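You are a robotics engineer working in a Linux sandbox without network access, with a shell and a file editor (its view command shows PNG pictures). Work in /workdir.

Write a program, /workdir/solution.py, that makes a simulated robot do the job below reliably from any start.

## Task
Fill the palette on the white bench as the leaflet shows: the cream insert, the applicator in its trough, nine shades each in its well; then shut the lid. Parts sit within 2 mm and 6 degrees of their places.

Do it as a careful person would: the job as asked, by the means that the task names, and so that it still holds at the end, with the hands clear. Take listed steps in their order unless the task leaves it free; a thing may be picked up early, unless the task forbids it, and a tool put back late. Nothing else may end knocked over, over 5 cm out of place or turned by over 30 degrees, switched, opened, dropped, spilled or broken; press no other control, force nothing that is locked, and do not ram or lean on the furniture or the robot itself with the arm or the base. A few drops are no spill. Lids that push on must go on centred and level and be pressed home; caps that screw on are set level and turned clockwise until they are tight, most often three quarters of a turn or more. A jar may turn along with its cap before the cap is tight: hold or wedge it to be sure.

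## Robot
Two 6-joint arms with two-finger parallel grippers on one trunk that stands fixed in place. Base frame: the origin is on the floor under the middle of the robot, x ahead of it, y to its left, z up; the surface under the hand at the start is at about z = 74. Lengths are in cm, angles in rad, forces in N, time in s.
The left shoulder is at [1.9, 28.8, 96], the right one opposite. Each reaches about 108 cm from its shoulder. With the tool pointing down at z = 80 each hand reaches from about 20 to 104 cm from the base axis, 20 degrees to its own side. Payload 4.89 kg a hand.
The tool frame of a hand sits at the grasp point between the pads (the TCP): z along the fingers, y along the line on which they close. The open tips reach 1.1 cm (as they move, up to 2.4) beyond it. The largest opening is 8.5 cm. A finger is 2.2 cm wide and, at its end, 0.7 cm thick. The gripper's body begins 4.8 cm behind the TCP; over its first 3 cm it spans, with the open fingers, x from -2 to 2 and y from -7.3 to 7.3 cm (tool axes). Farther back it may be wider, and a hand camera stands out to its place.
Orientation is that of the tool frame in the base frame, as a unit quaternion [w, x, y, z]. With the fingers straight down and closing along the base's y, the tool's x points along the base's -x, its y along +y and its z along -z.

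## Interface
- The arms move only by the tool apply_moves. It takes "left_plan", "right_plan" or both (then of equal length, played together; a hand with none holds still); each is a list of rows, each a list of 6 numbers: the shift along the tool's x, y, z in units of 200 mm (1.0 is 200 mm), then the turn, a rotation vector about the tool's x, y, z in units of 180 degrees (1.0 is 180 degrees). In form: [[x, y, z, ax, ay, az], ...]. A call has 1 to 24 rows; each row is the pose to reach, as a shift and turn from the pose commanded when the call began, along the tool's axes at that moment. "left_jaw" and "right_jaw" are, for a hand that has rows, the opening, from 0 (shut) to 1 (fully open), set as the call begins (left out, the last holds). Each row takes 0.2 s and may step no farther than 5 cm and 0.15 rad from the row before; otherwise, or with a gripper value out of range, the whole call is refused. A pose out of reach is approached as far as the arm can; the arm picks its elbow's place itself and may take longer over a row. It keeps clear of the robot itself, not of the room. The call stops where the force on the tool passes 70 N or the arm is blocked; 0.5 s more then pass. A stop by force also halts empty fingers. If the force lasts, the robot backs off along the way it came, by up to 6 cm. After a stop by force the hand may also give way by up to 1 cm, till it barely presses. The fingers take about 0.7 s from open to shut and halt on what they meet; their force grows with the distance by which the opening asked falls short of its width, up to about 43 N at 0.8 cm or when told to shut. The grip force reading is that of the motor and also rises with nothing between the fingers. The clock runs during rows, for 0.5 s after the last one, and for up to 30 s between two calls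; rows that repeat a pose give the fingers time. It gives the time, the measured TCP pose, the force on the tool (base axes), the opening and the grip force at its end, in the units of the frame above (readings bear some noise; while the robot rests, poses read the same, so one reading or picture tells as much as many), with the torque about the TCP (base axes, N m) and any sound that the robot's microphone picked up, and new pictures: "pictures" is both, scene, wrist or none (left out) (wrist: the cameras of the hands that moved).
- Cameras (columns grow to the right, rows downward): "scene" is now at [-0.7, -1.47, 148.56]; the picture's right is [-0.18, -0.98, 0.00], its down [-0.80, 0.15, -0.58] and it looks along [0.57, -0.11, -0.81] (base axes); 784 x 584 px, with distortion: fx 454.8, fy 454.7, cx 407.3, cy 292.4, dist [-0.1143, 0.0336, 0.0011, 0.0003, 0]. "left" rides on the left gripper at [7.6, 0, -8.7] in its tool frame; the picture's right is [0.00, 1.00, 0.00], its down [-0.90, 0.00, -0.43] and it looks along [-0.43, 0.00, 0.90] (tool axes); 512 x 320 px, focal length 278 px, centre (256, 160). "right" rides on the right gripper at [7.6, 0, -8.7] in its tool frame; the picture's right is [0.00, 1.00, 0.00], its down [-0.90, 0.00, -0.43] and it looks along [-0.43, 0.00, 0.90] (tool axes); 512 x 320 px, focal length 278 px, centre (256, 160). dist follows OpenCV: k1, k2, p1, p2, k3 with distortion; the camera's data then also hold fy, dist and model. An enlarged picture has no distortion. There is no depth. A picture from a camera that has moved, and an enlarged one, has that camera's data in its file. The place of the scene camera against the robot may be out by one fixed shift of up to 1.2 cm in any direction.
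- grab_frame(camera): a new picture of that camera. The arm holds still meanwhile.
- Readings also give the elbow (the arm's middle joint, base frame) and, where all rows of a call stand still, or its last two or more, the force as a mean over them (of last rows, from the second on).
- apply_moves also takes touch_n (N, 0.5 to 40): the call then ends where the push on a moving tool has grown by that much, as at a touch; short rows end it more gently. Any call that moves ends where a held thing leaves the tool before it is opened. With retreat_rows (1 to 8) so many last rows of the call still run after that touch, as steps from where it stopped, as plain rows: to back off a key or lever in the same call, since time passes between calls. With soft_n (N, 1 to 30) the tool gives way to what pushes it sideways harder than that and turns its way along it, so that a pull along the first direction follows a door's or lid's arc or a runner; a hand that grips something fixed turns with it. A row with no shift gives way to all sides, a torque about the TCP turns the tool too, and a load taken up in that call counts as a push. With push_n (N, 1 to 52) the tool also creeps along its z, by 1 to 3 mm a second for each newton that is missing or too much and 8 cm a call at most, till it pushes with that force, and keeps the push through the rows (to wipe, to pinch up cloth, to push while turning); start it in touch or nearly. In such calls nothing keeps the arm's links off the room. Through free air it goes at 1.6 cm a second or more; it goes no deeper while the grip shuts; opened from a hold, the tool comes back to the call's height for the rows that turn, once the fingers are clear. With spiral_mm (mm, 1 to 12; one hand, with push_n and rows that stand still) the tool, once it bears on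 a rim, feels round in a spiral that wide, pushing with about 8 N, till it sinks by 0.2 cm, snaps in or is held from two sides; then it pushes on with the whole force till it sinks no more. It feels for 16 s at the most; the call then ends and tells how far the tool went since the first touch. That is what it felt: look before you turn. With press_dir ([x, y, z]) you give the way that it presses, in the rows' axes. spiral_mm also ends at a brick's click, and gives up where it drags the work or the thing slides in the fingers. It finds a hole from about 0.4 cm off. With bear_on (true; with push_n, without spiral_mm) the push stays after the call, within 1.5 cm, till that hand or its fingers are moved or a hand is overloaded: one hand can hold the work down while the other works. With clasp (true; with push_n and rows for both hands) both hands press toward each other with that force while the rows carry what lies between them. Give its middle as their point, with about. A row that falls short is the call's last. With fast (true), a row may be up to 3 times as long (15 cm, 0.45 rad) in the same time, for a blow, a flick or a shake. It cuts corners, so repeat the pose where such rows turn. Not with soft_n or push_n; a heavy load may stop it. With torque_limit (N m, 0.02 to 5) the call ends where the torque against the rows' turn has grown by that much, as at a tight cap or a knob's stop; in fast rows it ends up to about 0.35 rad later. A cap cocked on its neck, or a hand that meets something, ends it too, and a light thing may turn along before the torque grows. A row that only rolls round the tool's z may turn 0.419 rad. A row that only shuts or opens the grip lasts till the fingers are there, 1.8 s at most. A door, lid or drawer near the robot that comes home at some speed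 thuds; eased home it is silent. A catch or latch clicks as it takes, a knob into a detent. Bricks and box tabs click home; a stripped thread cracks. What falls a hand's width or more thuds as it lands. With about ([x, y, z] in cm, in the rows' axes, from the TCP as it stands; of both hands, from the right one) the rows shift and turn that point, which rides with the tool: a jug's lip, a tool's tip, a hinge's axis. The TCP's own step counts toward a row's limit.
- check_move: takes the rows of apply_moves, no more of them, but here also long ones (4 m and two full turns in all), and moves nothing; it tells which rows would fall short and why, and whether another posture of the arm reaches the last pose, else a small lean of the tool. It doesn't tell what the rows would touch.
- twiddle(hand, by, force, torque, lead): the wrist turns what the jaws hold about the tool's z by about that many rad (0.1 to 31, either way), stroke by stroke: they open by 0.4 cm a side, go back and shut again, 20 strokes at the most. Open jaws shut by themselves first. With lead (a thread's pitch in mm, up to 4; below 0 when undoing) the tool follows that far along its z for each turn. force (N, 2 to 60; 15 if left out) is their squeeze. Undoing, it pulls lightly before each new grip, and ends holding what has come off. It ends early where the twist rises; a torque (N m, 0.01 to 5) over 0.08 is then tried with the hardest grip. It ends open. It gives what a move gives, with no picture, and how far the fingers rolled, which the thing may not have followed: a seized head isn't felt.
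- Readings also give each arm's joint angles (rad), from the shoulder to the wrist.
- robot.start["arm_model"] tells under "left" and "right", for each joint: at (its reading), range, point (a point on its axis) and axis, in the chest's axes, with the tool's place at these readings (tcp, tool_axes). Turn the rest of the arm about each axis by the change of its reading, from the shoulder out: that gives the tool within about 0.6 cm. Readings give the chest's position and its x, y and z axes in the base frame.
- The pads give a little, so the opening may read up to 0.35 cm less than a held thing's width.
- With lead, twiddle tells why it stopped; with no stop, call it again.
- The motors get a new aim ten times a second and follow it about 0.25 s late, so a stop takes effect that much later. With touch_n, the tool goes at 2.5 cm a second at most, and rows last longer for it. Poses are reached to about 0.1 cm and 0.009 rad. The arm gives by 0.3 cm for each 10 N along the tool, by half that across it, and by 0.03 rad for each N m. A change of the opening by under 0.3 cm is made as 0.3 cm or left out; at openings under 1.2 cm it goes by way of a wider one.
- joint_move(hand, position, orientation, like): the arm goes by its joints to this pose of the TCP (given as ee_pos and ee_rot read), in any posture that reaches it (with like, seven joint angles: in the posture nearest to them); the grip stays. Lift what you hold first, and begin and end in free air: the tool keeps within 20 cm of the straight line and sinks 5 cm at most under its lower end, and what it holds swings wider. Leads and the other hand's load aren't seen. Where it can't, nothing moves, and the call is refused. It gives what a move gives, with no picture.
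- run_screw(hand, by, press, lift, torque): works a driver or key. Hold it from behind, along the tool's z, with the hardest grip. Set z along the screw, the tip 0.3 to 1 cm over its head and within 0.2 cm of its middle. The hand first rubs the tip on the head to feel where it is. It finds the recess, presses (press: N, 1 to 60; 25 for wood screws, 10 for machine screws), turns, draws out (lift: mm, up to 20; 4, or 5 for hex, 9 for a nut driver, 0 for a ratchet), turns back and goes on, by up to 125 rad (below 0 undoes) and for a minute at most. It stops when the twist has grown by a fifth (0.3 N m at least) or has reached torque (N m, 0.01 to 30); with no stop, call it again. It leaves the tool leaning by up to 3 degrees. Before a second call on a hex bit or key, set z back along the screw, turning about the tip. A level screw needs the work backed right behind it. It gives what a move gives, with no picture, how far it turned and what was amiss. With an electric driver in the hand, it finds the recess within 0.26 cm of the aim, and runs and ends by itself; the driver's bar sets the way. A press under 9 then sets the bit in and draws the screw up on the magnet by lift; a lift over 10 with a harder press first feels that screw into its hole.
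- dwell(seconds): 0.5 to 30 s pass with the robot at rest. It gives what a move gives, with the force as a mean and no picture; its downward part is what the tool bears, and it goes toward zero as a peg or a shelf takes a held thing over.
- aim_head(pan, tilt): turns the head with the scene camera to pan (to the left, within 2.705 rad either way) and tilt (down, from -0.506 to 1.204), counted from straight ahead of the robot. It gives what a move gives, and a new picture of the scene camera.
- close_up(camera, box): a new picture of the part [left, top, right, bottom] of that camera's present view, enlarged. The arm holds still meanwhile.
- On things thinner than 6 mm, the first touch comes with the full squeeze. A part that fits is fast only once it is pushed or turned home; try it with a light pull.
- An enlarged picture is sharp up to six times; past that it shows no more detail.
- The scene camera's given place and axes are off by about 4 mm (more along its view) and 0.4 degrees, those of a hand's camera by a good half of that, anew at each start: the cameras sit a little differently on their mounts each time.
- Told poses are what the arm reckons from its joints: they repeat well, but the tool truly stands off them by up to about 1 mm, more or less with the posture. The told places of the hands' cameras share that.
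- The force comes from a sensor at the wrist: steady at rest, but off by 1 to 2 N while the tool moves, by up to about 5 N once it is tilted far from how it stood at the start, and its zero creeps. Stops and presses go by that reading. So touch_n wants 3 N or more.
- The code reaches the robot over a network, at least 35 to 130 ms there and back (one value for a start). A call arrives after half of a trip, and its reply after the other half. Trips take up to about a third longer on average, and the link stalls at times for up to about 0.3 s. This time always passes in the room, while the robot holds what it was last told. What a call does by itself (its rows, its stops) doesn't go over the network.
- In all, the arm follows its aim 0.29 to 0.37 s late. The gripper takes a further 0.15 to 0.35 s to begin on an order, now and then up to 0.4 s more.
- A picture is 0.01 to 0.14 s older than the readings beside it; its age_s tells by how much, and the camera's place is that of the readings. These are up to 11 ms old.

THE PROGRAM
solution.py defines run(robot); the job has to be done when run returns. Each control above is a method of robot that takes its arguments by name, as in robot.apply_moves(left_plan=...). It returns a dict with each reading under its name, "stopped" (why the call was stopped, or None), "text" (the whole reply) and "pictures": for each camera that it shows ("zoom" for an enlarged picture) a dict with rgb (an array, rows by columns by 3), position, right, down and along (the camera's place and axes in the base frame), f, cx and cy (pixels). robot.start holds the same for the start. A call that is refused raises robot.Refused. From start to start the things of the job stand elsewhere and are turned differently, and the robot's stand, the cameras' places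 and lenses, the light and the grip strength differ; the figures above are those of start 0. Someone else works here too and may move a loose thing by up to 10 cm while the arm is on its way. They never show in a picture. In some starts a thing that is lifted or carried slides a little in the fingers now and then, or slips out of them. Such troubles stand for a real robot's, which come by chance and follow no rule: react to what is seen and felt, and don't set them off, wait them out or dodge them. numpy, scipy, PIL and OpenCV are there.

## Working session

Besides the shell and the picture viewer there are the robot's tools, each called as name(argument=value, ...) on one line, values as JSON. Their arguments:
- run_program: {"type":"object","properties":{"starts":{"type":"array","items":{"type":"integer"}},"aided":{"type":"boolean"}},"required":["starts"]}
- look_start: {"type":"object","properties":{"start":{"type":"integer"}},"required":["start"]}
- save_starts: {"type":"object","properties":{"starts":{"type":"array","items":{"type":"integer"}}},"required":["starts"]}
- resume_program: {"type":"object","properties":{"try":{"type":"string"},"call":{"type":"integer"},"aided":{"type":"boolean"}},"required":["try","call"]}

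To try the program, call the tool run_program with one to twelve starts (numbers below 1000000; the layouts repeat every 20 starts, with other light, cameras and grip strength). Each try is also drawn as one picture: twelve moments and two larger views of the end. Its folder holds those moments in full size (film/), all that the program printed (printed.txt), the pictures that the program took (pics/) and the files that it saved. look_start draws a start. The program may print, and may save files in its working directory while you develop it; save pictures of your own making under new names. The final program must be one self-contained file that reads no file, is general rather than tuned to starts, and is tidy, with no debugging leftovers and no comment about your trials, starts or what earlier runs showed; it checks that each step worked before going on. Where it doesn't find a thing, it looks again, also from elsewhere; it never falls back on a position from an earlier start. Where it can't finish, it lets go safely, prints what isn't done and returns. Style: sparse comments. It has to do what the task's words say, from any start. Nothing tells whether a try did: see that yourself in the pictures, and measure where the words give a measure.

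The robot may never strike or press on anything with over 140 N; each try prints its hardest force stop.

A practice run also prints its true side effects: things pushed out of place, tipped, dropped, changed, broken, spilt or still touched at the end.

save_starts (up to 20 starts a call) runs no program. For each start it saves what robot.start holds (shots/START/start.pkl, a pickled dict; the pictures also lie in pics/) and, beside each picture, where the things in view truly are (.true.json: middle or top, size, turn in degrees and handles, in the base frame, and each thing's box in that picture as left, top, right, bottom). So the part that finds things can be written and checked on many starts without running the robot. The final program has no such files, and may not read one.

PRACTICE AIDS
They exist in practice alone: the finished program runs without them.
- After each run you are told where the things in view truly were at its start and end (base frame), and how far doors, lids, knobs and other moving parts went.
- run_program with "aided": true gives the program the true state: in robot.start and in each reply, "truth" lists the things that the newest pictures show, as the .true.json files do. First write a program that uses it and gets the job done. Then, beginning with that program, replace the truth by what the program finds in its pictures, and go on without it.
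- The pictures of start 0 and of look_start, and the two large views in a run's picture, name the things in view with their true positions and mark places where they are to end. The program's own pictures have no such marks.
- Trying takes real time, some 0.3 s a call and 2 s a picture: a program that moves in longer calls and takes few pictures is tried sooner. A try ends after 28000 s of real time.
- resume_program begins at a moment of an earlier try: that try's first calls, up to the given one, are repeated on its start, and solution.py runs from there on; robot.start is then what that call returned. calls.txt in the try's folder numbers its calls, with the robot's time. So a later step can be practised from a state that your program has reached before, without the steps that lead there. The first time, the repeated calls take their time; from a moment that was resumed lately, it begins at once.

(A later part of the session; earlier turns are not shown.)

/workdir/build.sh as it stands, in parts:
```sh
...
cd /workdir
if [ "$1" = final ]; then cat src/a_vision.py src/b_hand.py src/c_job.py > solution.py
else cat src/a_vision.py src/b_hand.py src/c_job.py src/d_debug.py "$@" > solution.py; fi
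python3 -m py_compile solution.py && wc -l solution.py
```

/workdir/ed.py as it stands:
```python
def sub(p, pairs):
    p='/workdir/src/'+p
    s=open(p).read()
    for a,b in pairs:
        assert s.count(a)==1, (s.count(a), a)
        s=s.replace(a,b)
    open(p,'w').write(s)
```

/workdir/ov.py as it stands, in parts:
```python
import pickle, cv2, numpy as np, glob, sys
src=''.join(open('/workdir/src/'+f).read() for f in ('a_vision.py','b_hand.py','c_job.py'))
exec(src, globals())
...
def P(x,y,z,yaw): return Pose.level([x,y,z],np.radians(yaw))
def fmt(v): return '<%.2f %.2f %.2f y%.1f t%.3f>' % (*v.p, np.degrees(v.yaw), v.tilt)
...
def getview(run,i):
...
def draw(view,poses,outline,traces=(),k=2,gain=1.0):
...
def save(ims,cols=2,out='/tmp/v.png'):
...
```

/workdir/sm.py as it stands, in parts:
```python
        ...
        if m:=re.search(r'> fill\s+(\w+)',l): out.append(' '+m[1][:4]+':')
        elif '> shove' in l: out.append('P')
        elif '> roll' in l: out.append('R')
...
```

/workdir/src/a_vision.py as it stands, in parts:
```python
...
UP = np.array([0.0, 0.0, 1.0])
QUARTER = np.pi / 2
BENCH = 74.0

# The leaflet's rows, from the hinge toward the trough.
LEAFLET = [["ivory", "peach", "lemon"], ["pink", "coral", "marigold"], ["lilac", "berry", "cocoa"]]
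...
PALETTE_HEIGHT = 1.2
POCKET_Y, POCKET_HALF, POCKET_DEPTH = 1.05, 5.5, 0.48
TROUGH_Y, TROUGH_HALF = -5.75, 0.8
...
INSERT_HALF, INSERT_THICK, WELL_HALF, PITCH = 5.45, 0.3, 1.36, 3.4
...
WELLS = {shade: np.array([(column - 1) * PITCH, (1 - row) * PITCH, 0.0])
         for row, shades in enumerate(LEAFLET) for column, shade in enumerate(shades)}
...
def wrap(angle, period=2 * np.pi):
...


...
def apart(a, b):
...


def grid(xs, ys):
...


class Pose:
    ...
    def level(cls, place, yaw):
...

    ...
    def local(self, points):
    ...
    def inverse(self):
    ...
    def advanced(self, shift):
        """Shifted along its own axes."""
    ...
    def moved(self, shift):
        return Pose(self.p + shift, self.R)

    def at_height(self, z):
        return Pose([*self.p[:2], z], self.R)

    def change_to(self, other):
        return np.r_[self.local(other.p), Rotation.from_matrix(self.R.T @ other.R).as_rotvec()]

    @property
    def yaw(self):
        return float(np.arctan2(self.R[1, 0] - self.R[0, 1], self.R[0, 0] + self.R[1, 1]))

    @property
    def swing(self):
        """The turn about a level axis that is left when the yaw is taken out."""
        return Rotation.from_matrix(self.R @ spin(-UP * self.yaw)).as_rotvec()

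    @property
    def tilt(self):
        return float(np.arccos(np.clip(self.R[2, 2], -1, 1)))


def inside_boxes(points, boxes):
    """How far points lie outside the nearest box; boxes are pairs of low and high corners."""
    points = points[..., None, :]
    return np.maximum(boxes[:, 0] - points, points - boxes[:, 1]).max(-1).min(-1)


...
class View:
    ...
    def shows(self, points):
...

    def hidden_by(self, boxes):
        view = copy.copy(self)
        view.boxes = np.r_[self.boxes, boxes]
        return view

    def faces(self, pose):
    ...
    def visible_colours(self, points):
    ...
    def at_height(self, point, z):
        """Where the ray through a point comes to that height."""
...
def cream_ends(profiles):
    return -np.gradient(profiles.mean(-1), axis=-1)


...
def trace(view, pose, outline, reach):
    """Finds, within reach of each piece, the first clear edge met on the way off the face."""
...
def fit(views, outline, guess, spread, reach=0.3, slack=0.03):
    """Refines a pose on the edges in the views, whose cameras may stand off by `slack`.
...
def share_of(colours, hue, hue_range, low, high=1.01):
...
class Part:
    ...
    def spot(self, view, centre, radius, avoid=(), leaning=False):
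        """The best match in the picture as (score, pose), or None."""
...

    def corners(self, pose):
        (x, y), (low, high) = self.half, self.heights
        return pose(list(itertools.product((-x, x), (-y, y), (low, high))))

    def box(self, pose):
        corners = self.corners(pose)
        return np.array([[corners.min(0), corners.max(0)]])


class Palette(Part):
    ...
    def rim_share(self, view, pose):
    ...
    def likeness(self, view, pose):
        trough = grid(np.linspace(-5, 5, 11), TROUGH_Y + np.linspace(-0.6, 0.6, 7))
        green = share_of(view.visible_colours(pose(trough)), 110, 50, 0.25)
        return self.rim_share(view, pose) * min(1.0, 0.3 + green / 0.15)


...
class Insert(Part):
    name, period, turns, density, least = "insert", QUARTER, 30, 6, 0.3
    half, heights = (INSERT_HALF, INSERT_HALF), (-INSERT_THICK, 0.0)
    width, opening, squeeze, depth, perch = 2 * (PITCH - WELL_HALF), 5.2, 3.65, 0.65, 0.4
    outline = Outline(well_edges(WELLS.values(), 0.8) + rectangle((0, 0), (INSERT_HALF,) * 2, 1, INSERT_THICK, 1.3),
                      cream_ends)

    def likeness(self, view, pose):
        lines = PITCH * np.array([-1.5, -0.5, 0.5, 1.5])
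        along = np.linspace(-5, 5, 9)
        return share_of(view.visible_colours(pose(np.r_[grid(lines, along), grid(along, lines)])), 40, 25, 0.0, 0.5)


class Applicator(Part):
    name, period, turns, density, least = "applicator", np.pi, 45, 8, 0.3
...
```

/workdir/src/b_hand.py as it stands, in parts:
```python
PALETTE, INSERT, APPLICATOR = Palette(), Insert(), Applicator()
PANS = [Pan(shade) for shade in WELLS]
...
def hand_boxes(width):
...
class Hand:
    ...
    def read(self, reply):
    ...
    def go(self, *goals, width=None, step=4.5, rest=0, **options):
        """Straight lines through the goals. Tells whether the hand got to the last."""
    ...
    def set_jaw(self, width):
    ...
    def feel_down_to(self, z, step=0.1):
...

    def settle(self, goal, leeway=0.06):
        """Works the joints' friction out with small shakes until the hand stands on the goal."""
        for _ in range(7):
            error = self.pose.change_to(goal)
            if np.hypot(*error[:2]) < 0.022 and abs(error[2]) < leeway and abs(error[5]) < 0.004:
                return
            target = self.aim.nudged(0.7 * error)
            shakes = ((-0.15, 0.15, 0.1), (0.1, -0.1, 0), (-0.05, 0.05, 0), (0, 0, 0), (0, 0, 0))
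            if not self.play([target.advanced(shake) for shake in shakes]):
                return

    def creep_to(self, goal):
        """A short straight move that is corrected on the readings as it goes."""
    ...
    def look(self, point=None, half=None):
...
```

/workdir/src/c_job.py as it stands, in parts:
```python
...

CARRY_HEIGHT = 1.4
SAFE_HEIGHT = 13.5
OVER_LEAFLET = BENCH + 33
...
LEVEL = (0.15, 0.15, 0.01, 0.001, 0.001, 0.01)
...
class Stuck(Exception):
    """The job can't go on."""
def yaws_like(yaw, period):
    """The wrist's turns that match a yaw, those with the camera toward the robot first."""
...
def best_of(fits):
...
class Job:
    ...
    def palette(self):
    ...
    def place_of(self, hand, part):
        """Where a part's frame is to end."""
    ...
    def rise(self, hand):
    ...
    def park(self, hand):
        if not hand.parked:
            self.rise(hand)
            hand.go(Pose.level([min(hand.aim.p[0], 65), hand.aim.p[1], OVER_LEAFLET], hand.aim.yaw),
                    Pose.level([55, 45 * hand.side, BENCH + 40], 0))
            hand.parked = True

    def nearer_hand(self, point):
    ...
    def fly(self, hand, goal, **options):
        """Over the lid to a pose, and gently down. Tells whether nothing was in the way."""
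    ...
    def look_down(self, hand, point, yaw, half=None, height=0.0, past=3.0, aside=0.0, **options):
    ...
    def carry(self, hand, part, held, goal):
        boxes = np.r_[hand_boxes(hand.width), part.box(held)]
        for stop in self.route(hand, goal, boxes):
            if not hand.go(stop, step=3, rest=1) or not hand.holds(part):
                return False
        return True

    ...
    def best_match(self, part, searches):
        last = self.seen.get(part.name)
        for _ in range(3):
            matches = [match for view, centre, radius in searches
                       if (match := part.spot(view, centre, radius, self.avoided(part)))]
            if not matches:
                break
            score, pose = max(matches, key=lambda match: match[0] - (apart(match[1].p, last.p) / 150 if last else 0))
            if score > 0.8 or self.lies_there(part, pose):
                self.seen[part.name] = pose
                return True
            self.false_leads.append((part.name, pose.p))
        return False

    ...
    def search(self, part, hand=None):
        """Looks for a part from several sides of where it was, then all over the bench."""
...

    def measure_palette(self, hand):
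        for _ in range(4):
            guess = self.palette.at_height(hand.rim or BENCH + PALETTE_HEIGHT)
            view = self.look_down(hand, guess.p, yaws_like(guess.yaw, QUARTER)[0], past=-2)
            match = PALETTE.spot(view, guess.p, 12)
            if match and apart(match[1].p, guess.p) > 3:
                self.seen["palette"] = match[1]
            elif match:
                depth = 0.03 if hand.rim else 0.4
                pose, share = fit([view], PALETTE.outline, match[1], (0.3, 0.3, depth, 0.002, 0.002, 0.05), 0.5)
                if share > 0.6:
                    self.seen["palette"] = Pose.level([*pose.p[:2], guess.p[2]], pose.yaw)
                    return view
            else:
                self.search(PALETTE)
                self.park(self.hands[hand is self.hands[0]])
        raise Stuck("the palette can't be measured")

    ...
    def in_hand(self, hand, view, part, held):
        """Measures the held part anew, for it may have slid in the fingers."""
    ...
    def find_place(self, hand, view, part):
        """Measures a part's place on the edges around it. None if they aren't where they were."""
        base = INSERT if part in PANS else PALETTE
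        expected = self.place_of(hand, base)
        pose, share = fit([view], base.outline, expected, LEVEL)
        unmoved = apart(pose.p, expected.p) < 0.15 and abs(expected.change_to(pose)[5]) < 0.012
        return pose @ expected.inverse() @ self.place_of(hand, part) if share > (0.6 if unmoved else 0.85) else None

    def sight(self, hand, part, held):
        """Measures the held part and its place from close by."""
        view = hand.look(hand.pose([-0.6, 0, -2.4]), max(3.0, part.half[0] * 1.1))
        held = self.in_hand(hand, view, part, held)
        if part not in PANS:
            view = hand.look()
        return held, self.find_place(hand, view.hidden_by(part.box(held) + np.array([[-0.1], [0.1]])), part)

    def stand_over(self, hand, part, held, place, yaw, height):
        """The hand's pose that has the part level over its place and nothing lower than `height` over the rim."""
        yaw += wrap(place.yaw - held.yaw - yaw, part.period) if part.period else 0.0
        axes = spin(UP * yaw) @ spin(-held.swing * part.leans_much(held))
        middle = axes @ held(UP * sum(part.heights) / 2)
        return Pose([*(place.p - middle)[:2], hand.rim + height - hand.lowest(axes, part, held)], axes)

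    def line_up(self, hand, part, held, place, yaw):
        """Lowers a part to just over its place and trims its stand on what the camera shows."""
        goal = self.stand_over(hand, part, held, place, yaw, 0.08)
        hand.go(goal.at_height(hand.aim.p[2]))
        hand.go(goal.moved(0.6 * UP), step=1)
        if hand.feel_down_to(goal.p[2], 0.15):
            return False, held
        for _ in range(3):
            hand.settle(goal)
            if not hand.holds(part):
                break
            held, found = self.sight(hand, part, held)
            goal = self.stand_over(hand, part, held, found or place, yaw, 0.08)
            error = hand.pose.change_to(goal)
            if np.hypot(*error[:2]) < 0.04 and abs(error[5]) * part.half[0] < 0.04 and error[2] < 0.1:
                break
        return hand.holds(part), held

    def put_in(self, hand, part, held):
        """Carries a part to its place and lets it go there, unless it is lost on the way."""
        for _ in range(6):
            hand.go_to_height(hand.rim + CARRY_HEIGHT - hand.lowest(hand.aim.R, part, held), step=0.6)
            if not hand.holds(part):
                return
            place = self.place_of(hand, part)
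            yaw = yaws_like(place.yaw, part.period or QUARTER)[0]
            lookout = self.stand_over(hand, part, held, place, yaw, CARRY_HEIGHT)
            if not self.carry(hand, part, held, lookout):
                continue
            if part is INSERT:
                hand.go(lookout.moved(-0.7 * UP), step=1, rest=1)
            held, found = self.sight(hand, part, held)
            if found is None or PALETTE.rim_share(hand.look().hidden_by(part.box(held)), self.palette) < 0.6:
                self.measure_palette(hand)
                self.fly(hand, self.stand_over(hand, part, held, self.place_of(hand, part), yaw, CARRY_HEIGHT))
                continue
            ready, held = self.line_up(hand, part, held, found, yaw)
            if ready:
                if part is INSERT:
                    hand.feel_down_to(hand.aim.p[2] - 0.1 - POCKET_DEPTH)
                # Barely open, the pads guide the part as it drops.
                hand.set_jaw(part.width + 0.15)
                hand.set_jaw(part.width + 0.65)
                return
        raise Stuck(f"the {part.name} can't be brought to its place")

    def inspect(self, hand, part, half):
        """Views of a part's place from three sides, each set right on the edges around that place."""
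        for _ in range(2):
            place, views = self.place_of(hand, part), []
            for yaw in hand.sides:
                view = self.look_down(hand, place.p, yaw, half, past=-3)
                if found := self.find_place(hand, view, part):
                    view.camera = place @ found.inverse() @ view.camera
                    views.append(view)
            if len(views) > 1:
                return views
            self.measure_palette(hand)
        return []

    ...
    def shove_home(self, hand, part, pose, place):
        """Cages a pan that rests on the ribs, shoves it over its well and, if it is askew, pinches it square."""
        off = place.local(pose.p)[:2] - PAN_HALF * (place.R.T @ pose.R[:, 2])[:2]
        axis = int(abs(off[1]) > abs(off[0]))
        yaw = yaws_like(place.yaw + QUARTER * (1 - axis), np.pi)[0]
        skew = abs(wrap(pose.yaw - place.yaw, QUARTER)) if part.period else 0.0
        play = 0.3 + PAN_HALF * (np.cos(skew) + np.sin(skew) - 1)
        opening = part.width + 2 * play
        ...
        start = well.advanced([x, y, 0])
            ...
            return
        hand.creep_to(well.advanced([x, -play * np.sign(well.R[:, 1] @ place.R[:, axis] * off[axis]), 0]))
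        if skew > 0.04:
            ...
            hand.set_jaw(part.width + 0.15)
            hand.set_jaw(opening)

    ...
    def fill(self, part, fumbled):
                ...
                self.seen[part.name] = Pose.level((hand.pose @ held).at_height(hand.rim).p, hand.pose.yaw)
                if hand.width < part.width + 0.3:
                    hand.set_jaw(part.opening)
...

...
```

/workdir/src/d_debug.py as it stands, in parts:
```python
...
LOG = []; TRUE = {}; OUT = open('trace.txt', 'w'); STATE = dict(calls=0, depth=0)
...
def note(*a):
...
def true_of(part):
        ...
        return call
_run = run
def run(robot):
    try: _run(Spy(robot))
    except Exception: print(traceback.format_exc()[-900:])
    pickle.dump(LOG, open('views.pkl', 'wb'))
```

```bash
cd /workdir && python3 - <<'E'
from ed import sub
sub('a_vision.py',[
('''    def corners(self, pose):
        (x, y), (low, high) = self.half, self.heights
        return pose(list(itertools.product((-x, x), (-y, y), (low, high))))

    def box(self, pose):
        corners = self.corners(pose)
        return np.array([[corners.min(0), corners.max(0)]])
''','''    @property
    def blocks(self):
        """The middle and half size of each solid piece."""
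        return [((0, 0), self.half)]

    def corners(self, pose):
        return np.array([pose(list(itertools.product((x - a, x + a), (y - b, y + b), self.heights)))
                         for (x, y), (a, b) in self.blocks]).reshape(-1, 3)

    def boxes(self, pose):
        corners = self.corners(pose).reshape(-1, 8, 3)
        return np.stack([corners.min(1) - 0.1, corners.max(1) + 0.1], 1)
'''),
('''                      cream_ends)

    def likeness(self, view, pose):
        lines = PITCH * np.array([-1.5, -0.5, 0.5, 1.5])
        along = np.linspace(-5, 5, 9)
        return share_of(view.visible_colours(pose(np.r_[grid(lines, along), grid(along, lines)])), 40, 25, 0.0, 0.5)
''','''                      cream_ends)
    ribs = PITCH * np.array([-1.5, -0.5, 0.5, 1.5])
    blocks = [(np.roll([rib, 0], k), np.roll([PITCH / 2 - WELL_HALF, INSERT_HALF], k)) for rib in ribs for k in (0, 1)]

    def likeness(self, view, pose):
        along = np.linspace(-5, 5, 9)
        colours = view.visible_colours(pose(np.r_[grid(self.ribs, along), grid(along, self.ribs)]))
        return share_of(colours, 40, 25, 0.0, 0.5)
'''),
])
E
cat > t1.py <<'E'
from ov import *
held=Pose.level([0.05,-0.01,-1.54],0)
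for i in (17,22,27,32):
    v=getview('016_start12',i)
    for w in (v,v.hidden_by(INSERT.boxes(held))):
        w.searches={}
        m=PALETTE.spot(w,np.array([46,-6.1,75.14]),12)
        print(i,m and (round(m[0],2),fmt(m[1])), end=' ')
        if m: p,s=fit([w],PALETTE.outline,m[1],(0.3,0.3,0.03,0.002,0.002,0.05),0.5); print(fmt(p),s,end='')
        print([ (round(s,2),round(PALETTE.likeness(w,p),2)) for s,p in list(w.searches.values())[0][:3]])
v=getview('016_start12',16).hidden_by(INSERT.boxes(held))
p,s=fit([v],PALETTE.outline,P(46.03,-6.15,75.14,85.4),LEVEL);print(fmt(p),s)
ims=[]
for run,i,e in (('016_start11',45,P(67.08,-16.09,74.97,142.7)),('016_start11',43,P(67.08,-16.09,74.97,142.7)),('016_start14',55,P(45.96,-7.40,74.99,-179.5)),('016_start14',59,P(45.96,-7.40,74.99,-179.5))):
    v=getview(run,i)
    print(run,i)
    for sh in grid(*[(-0.3,0,0.3)]*2):
        p,s=fit([v],INSERT.outline,e.advanced(sh),LEVEL); print('  ',fmt(p),'%.2f %.2f'%(s,INSERT.likeness(v,p)))
    p,s=fit([v],INSERT.outline,e,LEVEL)
    ims.append(draw(v,[p],INSERT.outline,[trace(v,p,INSERT.outline,0.1)],k=1.5))
save(ims)
E
python3 t1.py
```

```text
17 None [(0.55, 0.16), (0.55, 0.19), (0.53, 0.09)]
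17 (0.43, '<46.00 -6.10 75.14 y84.0 t0.000>') <46.05 -6.16 75.14 y85.5 t0.000> 0.8918918918918919[(0.58, 0.1), (0.45, 0.94), (0.43, 0.14)]
22 None [(0.52, 0.14), (0.51, 0.1), (0.5, 0.09)]
22 None [(0.57, 0.08), (0.44, 0.78), (0.42, 0.13)]
27 None [(0.53, 0.14), (0.51, 0.1), (0.49, 0.17)]
27 None [(0.58, 0.1), (0.45, 0.77), (0.44, 0.12)]
32 None [(0.52, 0.15), (0.5, 0.09), (0.5, 0.16)]
32 None [(0.57, 0.1), (0.45, 0.78), (0.42, 0.12)]
<45.97 -6.15 75.15 y85.4 t0.001> 0.0
016_start11 45
   <67.30 -15.74 74.98 y142.4 t0.000> 1.00 1.00
   <66.85 -16.33 74.97 y142.3 t0.000> 0.85 0.62
   <66.85 -16.34 74.98 y142.2 t0.000> 0.85 0.62
   <67.30 -15.74 74.98 y142.4 t0.000> 1.00 1.00
   <66.85 -16.33 74.97 y142.3 t0.000> 0.85 0.62
   <66.85 -16.33 74.97 y142.3 t0.000> 0.87 0.62
   <67.30 -15.74 74.97 y142.4 t0.000> 1.00 1.00
   <66.85 -16.33 74.97 y142.3 t0.000> 0.85 0.62
   <66.85 -16.33 74.97 y142.3 t0.000> 0.87 0.62
016_start11 43
   <67.31 -15.76 74.97 y142.5 t0.000> 1.00 1.00
   <67.31 -15.76 74.97 y142.5 t0.000> 1.00 1.00
   <66.77 -16.46 74.97 y142.5 t0.000> 0.80 0.63
   <67.31 -15.75 74.97 y142.5 t0.000> 1.00 1.00
   <67.12 -16.01 74.97 y142.4 t0.000> 0.65 1.00
   <66.77 -16.45 74.97 y142.4 t0.000> 0.78 0.62
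   <67.31 -15.75 74.97 y142.5 t0.000> 1.00 1.00
   <67.23 -15.84 74.97 y142.4 t0.000> 0.81 1.00
   <66.77 -16.45 74.97 y142.5 t0.000> 0.81 0.63
016_start14 55
   <46.00 -7.04 74.99 y-178.8 t0.000> 0.93 1.00
   <46.02 -7.77 74.99 y-178.9 t0.000> 0.83 0.67
   <46.02 -7.77 74.99 y-178.9 t0.000> 0.83 0.67
   <46.00 -7.04 74.99 y-178.8 t0.000> 0.93 1.00
   <46.02 -7.77 74.99 y-178.8 t0.000> 0.83 0.67
   <46.02 -7.77 74.99 y-178.8 t0.000> 0.83 0.67
   <46.00 -7.04 74.99 y-178.8 t0.000> 0.93 1.00
   <46.02 -7.77 74.99 y-178.8 t0.000> 0.83 0.67
   <46.02 -7.77 74.99 y-178.8 t0.000> 0.83 0.67
016_start14 59
   <46.02 -7.04 74.99 y-178.8 t0.000> 0.93 0.96
   <46.03 -7.77 74.99 y-178.8 t0.000> 0.81 0.67
   <46.03 -7.77 74.99 y-178.8 t0.000> 0.81 0.67
   <46.02 -7.04 74.99 y-178.8 t0.000> 0.93 0.96
   <46.03 -7.61 74.99 y-178.9 t0.000> 0.79 0.56
   <46.03 -7.77 74.99 y-178.8 t0.000> 0.81 0.67
   <46.02 -7.04 74.99 y-178.8 t0.000> 0.93 0.96
   <46.03 -7.77 74.99 y-178.8 t0.000> 0.81 0.67
   <46.03 -7.77 74.99 y-178.8 t0.000> 0.81 0.67
```

View /tmp/v.png

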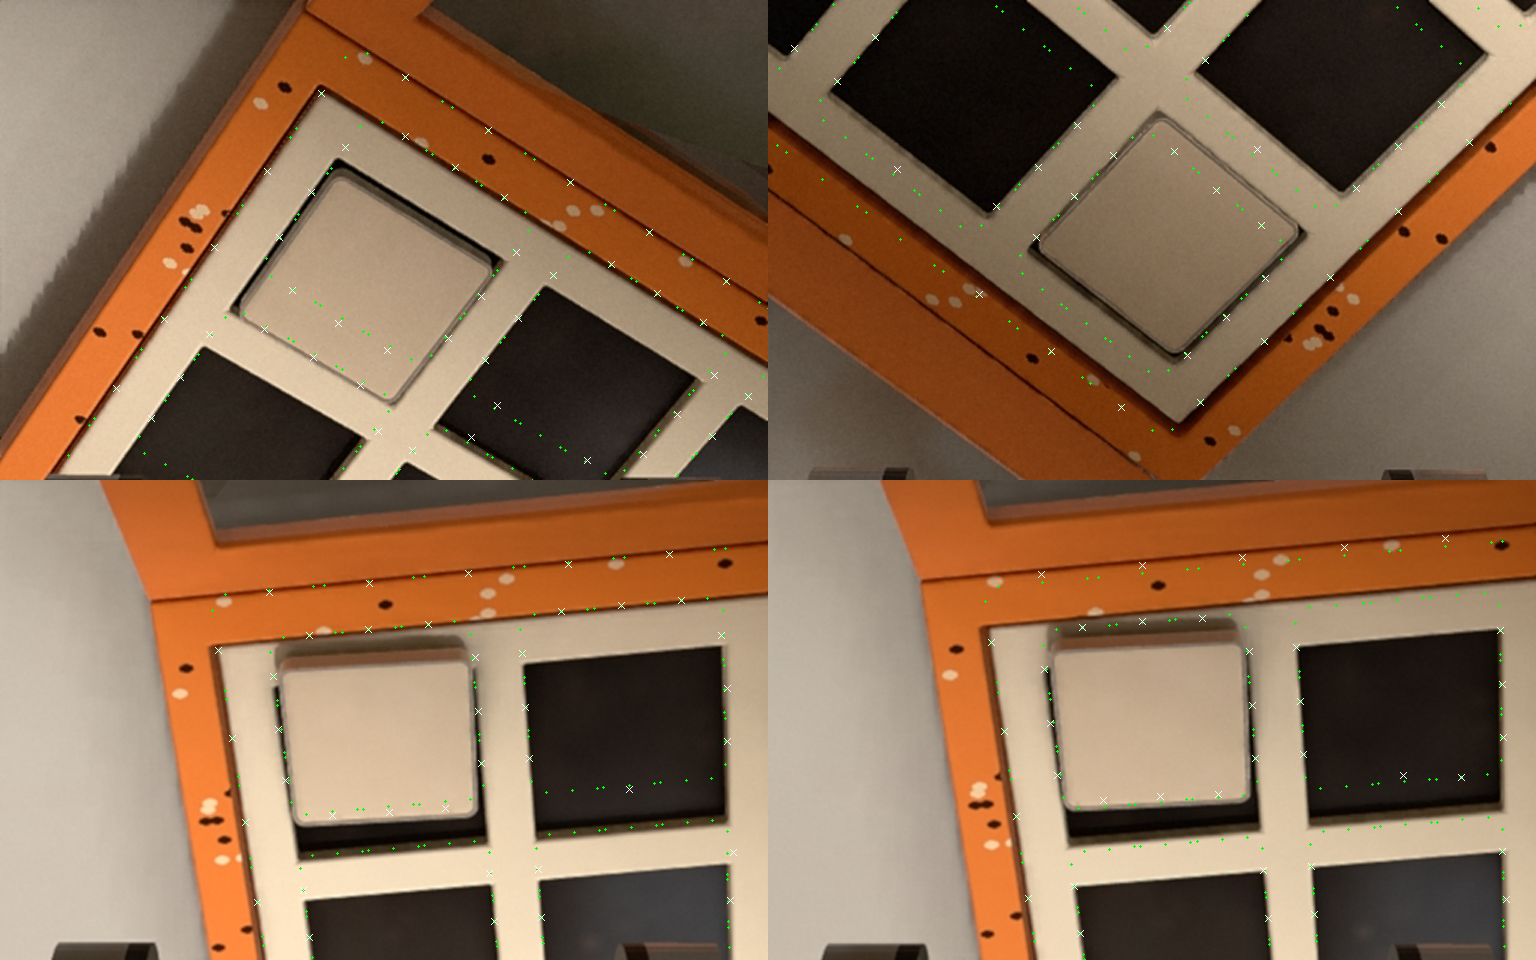

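```bash
cd /workdir && cat > t2.py <<'E'
from ov import *
import re,sys
cases=[]
for run in ('015_start0','015_start9','016_start8','016_start13','016_start14','014_start2','013_start1'):
    L=open(f'runs/{run}/trace.txt').read().splitlines()
    for a,b in zip(L,L[1:]):
        if '< find_place' in b and (m:=re.search(r'fit \(V(\d+)\).*-> \(<(\S+) (\S+) (\S+) y(\S+) t\S+> (\S+)\)',a)) and float(m[6])>0.9:
            name=b.split()[5]
            if name not in ('insert','applicator'): cases.append((run,int(m[1]),P(*map(float,m.groups()[1:5]))))
print(len(cases))
for div in (1,4,6,10):
    INSERT.outline.contrast=lambda pr: cream_ends(pr)/div
    sh=[]
    for run,i,p in cases[::2]:
        v=getview(run,i)
        if v.tool.p[2]<82: v=v.hidden_by(PANS[0].boxes(Pose.level([0,0,-1.7],0)))
        sh.append((fit([v],INSERT.outline,p,LEVEL)[1],INSERT.likeness(v,p)))
    sh=np.array(sh)
    v=getview('016_start11',45)
    print(div,np.percentile(sh[:,0],[0,2,10,50]).round(2),np.percentile(sh[:,1],[0,2,10,50]).round(2),'false',fit([v],INSERT.outline,P(66.85,-16.33,74.97,142.3),LEVEL)[1])
E
python3 t2.py
```

```text
387
1 [0.   0.93 1.   1.  ] [0.75 0.84 0.93 1.  ] false 0.8260869565217391
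4 [0.   0.93 1.   1.  ] [0.75 0.84 0.93 1.  ] false 0.7391304347826086
6 [0.   0.93 1.   1.  ] [0.75 0.84 0.93 1.  ] false 0.717391304347826
10 [0.   0.93 0.98 1.  ] [0.75 0.84 0.93 1.  ] false 0.6304347826086957
```

```bash
cd /workdir && python3 - <<'E'
from ed import sub
sub('a_vision.py',[
('''    return -np.gradient(profiles.mean(-1), axis=-1)''','''    return -np.gradient(profiles.mean(-1), axis=-1) / 5'''),
('''        return self.rim_share(view, pose) * min(1.0, 0.3 + green / 0.15)''',
'''        shown = view.shows(pose(self.outline.points[:, 0])).mean()
        return self.rim_share(view, pose) * min(1.0, 0.3 + green / 0.15) / max(0.6, shown)'''),
('''def inside_boxes(points, boxes):''','''def mean_pose(poses):
    yaw = np.angle(sum(np.exp(1j * pose.yaw) for pose in poses))
    return Pose.level(np.mean([pose.p for pose in poses], 0), yaw)


def inside_boxes(points, boxes):'''),
('''    def hidden_by(self, boxes):
        view = copy.copy(self)
        view.boxes = np.r_[self.boxes, boxes]
        return view
''','''    def hidden_by(self, boxes):
        view = copy.copy(self)
        view.boxes, view.searches = np.r_[self.boxes, boxes], {}
        return view
'''),
('''BENCH = 74.0
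''','''BENCH = 74.0
NO_BOXES = np.empty((0, 2, 3))
'''),
])
sub('b_hand.py',[
('leeway=0.06','leeway=0.05'),
])
sub('c_job.py',[
('''        if not hand.parked:
            self.rise(hand)
            hand.go(Pose.level([min(hand.aim.p[0], 65), hand.aim.p[1], OVER_LEAFLET], hand.aim.yaw),
                    Pose.level([55, 45 * hand.side, BENCH + 40], 0))
            hand.parked = True
''','''        for _ in range(3):
            if hand.parked:
                return
            self.rise(hand)
            drawn_back = Pose.level([min(hand.aim.p[0], 55), *hand.aim.p[1:]], hand.aim.yaw)
            hand.parked = hand.go(drawn_back, Pose.level([55, 45 * hand.side, BENCH + 40], 0))
        if not hand.parked:
            raise Stuck(f"the {hand.name} arm can't get out of the way")
'''),
('''boxes = np.r_[hand_boxes(hand.width), part.box(held)]''','''boxes = np.r_[hand_boxes(hand.width), part.boxes(held)]'''),
('''    def measure_palette(self, hand):
        for _ in range(4):
            guess = self.palette.at_height(hand.rim or BENCH + PALETTE_HEIGHT)
            view = self.look_down(hand, guess.p, yaws_like(guess.yaw, QUARTER)[0], past=-2)
''','''    def measure_palette(self, hand, load=NO_BOXES):
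        for past in (-2, -2, 1, -5, -2):
            guess = self.palette.at_height(hand.rim or BENCH + PALETTE_HEIGHT)
            view = self.look_down(hand, guess.p, yaws_like(guess.yaw, QUARTER)[0], past=past).hidden_by(load)
'''),
('''        pose, share = fit([view], base.outline, expected, LEVEL)
        unmoved = apart(pose.p, expected.p) < 0.15 and abs(expected.change_to(pose)[5]) < 0.012
        return pose @ expected.inverse() @ self.place_of(hand, part) if share > (0.6 if unmoved else 0.85) else None
''','''        pose, share = fit([view], base.outline, expected, LEVEL)
        if share < 0.92:
            starts = [expected.advanced(shift) for shift in grid(*[(0, -0.35, 0.35)] * 2)]
            pose, share = best_of([fit([view], base.outline, start, LEVEL) for start in starts])
        if share < (0.85 if base is INSERT else 0.65):
            return None
        return pose @ expected.inverse() @ self.place_of(hand, part)

    def follow(self, hand, part, place):
        """Takes note of where the palette stands, from where a part's place was found."""
        self.seen["palette"] = mean_pose([place @ self.place_of(hand, part).inverse() @ self.place_of(hand, PALETTE)])
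'''),
('''        """Measures the held part and its place from close by."""
        view = hand.look(hand.pose([-0.6, 0, -2.4]), max(3.0, part.half[0] * 1.1))
        held = self.in_hand(hand, view, part, held)
        if part not in PANS:
            view = hand.look()
        return held, self.find_place(hand, view.hidden_by(part.box(held) + np.array([[-0.1], [0.1]])), part)
''','''        """Measures the held part and its place from close by. Gives the part's pose and whether the place shows."""
        view = hand.look(hand.pose([-0.6, 0, -2.4]), max(3.0, part.half[0] * 1.1))
        held = self.in_hand(hand, view, part, held)
        if part not in PANS:
            view = hand.look()
        place = self.find_place(hand, view.hidden_by(part.boxes(held)), part)
        if place:
            self.follow(hand, part, place)
        return held, place is not None
'''),
('''    def stand_over(self, hand, part, held, place, yaw, height):
        """The hand's pose that has the part level over its place and nothing lower than `height` over the rim."""
''','''    def stand_over(self, hand, part, held, yaw, height):
        """The hand's pose that has the part level over its place and nothing lower than `height` over the rim."""
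        place = self.place_of(hand, part)
'''),
('''    def line_up(self, hand, part, held, place, yaw):''','''    def line_up(self, hand, part, held, yaw):'''),
('''        goal = self.stand_over(hand, part, held, place, yaw, 0.08)
        hand.go(''','''        goal = self.stand_over(hand, part, held, yaw, DROP_HEIGHT)
        hand.go('''),
('''            held, found = self.sight(hand, part, held)
            goal = self.stand_over(hand, part, held, found or place, yaw, 0.08)
''','''            held, _ = self.sight(hand, part, held)
            goal = self.stand_over(hand, part, held, yaw, DROP_HEIGHT)
'''),
('''CARRY_HEIGHT = 1.4
''','''CARRY_HEIGHT, DROP_HEIGHT = 1.4, 0.1
'''),
('''            place = self.place_of(hand, part)
            yaw = yaws_like(place.yaw, part.period or QUARTER)[0]
            lookout = self.stand_over(hand, part, held, place, yaw, CARRY_HEIGHT)
            if not self.carry(hand, part, held, lookout):
                continue
            if part is INSERT:
                hand.go(lookout.moved(-0.7 * UP), step=1, rest=1)
            held, found = self.sight(hand, part, held)
            if found is None or PALETTE.rim_share(hand.look().hidden_by(part.box(held)), self.palette) < 0.6:
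                self.measure_palette(hand)
                self.fly(hand, self.stand_over(hand, part, held, self.place_of(hand, part), yaw, CARRY_HEIGHT))
                continue
            ready, held = self.line_up(hand, part, held, found, yaw)
            if ready:
                if part is INSERT:
                    hand.feel_down_to(hand.aim.p[2] - 0.1 - POCKET_DEPTH)
                # Barely open, the pads guide the part as it drops.
                hand.set_jaw(part.width + 0.15)
                hand.set_jaw(part.width + 0.65)
                return
''','''            yaw = yaws_like(self.palette.yaw, part.period or QUARTER)[0]
            lookout = self.stand_over(hand, part, held, yaw, CARRY_HEIGHT)
            if not self.carry(hand, part, held, lookout):
                continue
            if part is INSERT:
                # Right over the pocket, the insert would hide its edges.
                hand.go(lookout.moved(self.palette.R @ [0.9, -0.9, -0.6]), step=1, rest=1)
            held, found = self.sight(hand, part, held)
            if not found or PALETTE.rim_share(hand.look().hidden_by(part.boxes(held)), self.palette) < 0.6:
                self.measure_palette(hand, part.boxes(held))
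                self.fly(hand, self.stand_over(hand, part, held, yaw, CARRY_HEIGHT))
                continue
            ready, held = self.line_up(hand, part, held, yaw)
            if ready:
                if part is INSERT:
                    hand.feel_down_to(hand.aim.p[2] - 0.1 - POCKET_DEPTH)
                hand.set_jaw(max(part.width + 0.4, 1.3))
                return
'''),
('''            place, views = self.place_of(hand, part), []
            for yaw in hand.sides:
                view = self.look_down(hand, place.p, yaw, half, past=-3)
                if found := self.find_place(hand, view, part):
                    view.camera = place @ found.inverse() @ view.camera
                    views.append(view)
            if len(views) > 1:
                return views
''','''            views = [self.look_down(hand, self.place_of(hand, part).p, yaw, half, past=-3) for yaw in hand.sides]
            found = {view: place for view in views if (place := self.find_place(hand, view, part))}
            if len(found) > 1:
                self.follow(hand, part, mean_pose(list(found.values())))
                for view, place in found.items():
                    view.camera = self.place_of(hand, part) @ place.inverse() @ view.camera
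                return list(found)
'''),
('''hand.creep_to(well.advanced([x, -play * np.sign(well.R[:, 1] @ place.R[:, axis] * off[axis]), 0]))''',
 '''hand.creep_to(well.advanced([x, -(play + 0.05) * np.sign(well.R[:, 1] @ place.R[:, axis] * off[axis]), 0]))'''),
('''            hand.set_jaw(part.width + 0.15)
            hand.set_jaw(opening)''','''            hand.set_jaw(opening)'''),
('''if hand.width < part.width + 0.3:''','''if hand.width < part.width + 0.2:'''),
])
s=open('src/d_debug.py').read()
s=s.replace('''    pickle.dump(LOG''','''    try: _end(robot)
    except Exception as e: note('END failed', e)
    pickle.dump(LOG''')
s=s.replace('''_run = run
''','''def _errors():
    pal = TRUE['papaya palette']; ins = true_of(INSERT); out = []
    yaw = np.radians(ins['yaw'] + wrap(pal['yaw'] - ins['yaw'], 90) / 2 + 90 * round((pal['yaw'] - ins['yaw']) / 90))
    F = Pose.level(pal['centre'], yaw)
    for part in [INSERT, APPLICATOR] + PANS:
        o = true_of(part); want = [0, TROUGH_Y, 0.1] if part is APPLICATOR else WELLS.get(part.name, 0) + np.array([0, POCKET_Y, 0.3])
        e = F.local(np.array(o['centre'])) - want
        out.append('%s %.2f%s' % (part.name[:4], np.hypot(*e[:2]), '' if abs(e[2]) < 0.05 else ' z%+.1f' % e[2]))
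    return ' '.join(out) + ' pal %s %s' % (pal['centre'][:2], pal['yaw'])
def _end(robot):
    r = robot.grab_frame(camera='scene')
    if 'truth' in r:
        for o in r['truth']: TRUE[o['name']] = o
        note('END', _errors())
_sl = Job.shut_lid
def _shut(self):
    if TRUE: note('BEFORE LID', _errors())
    _sl(self)
Job.shut_lid = _shut
_run = run
''')
open('src/d_debug.py','w').write(s)
s=open('sm.py').read()
s=s.replace("        elif '> shove'","        elif ' END ' in l or 'BEFORE LID' in l and 0: out.append('\\n      '+l.split(']',1)[1].strip())\n        elif '> shove'")
open('sm.py','w').write(s)
E
./build.sh; awk 'length>120{print FILENAME": "FNR}' src/[abc]*.py; grep -n "\.box(" src/*.py; python3 t1.py | head -9
```

```text
1478 solution.py
17 None [(0.55, np.float64(0.17)), (0.55, np.float64(0.29)), (0.53, np.float64(0.09))]
17 (0.71, '<46.00 -6.10 75.14 y84.0 t0.000>') <46.05 -6.16 75.14 y85.5 t0.000> 0.8918918918918919[(0.58, np.float64(0.13)), (0.45, 1.57), (0.43, np.float64(0.21))]
22 None [(0.52, np.float64(0.15)), (0.51, np.float64(0.11)), (0.5, np.float64(0.09))]
22 (0.58, '<45.71 -5.81 75.14 y88.0 t0.000>') <46.05 -6.17 75.13 y85.5 t0.000> 0.967741935483871[(0.57, np.float64(0.11)), (0.44, 1.3), (0.42, np.float64(0.21))]
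27 None [(0.53, np.float64(0.16)), (0.51, np.float64(0.11)), (0.49, np.float64(0.26))]
27 (0.57, '<46.00 -5.81 75.14 y88.0 t0.000>') <46.07 -6.16 75.13 y85.4 t0.000> 0.9666666666666667[(0.58, np.float64(0.13)), (0.45, 1.29), (0.44, np.float64(0.19))]
32 None [(0.52, np.float64(0.16)), (0.5, np.float64(0.09)), (0.5, np.float64(0.23))]
32 (0.58, '<45.71 -5.81 75.14 y88.0 t0.000>') <46.04 -6.15 75.13 y85.5 t0.000> 1.0[(0.57, np.float64(0.13)), (0.45, 1.3), (0.42, np.float64(0.21))]
<45.97 -6.15 75.15 y85.4 t0.001> 0.0
```

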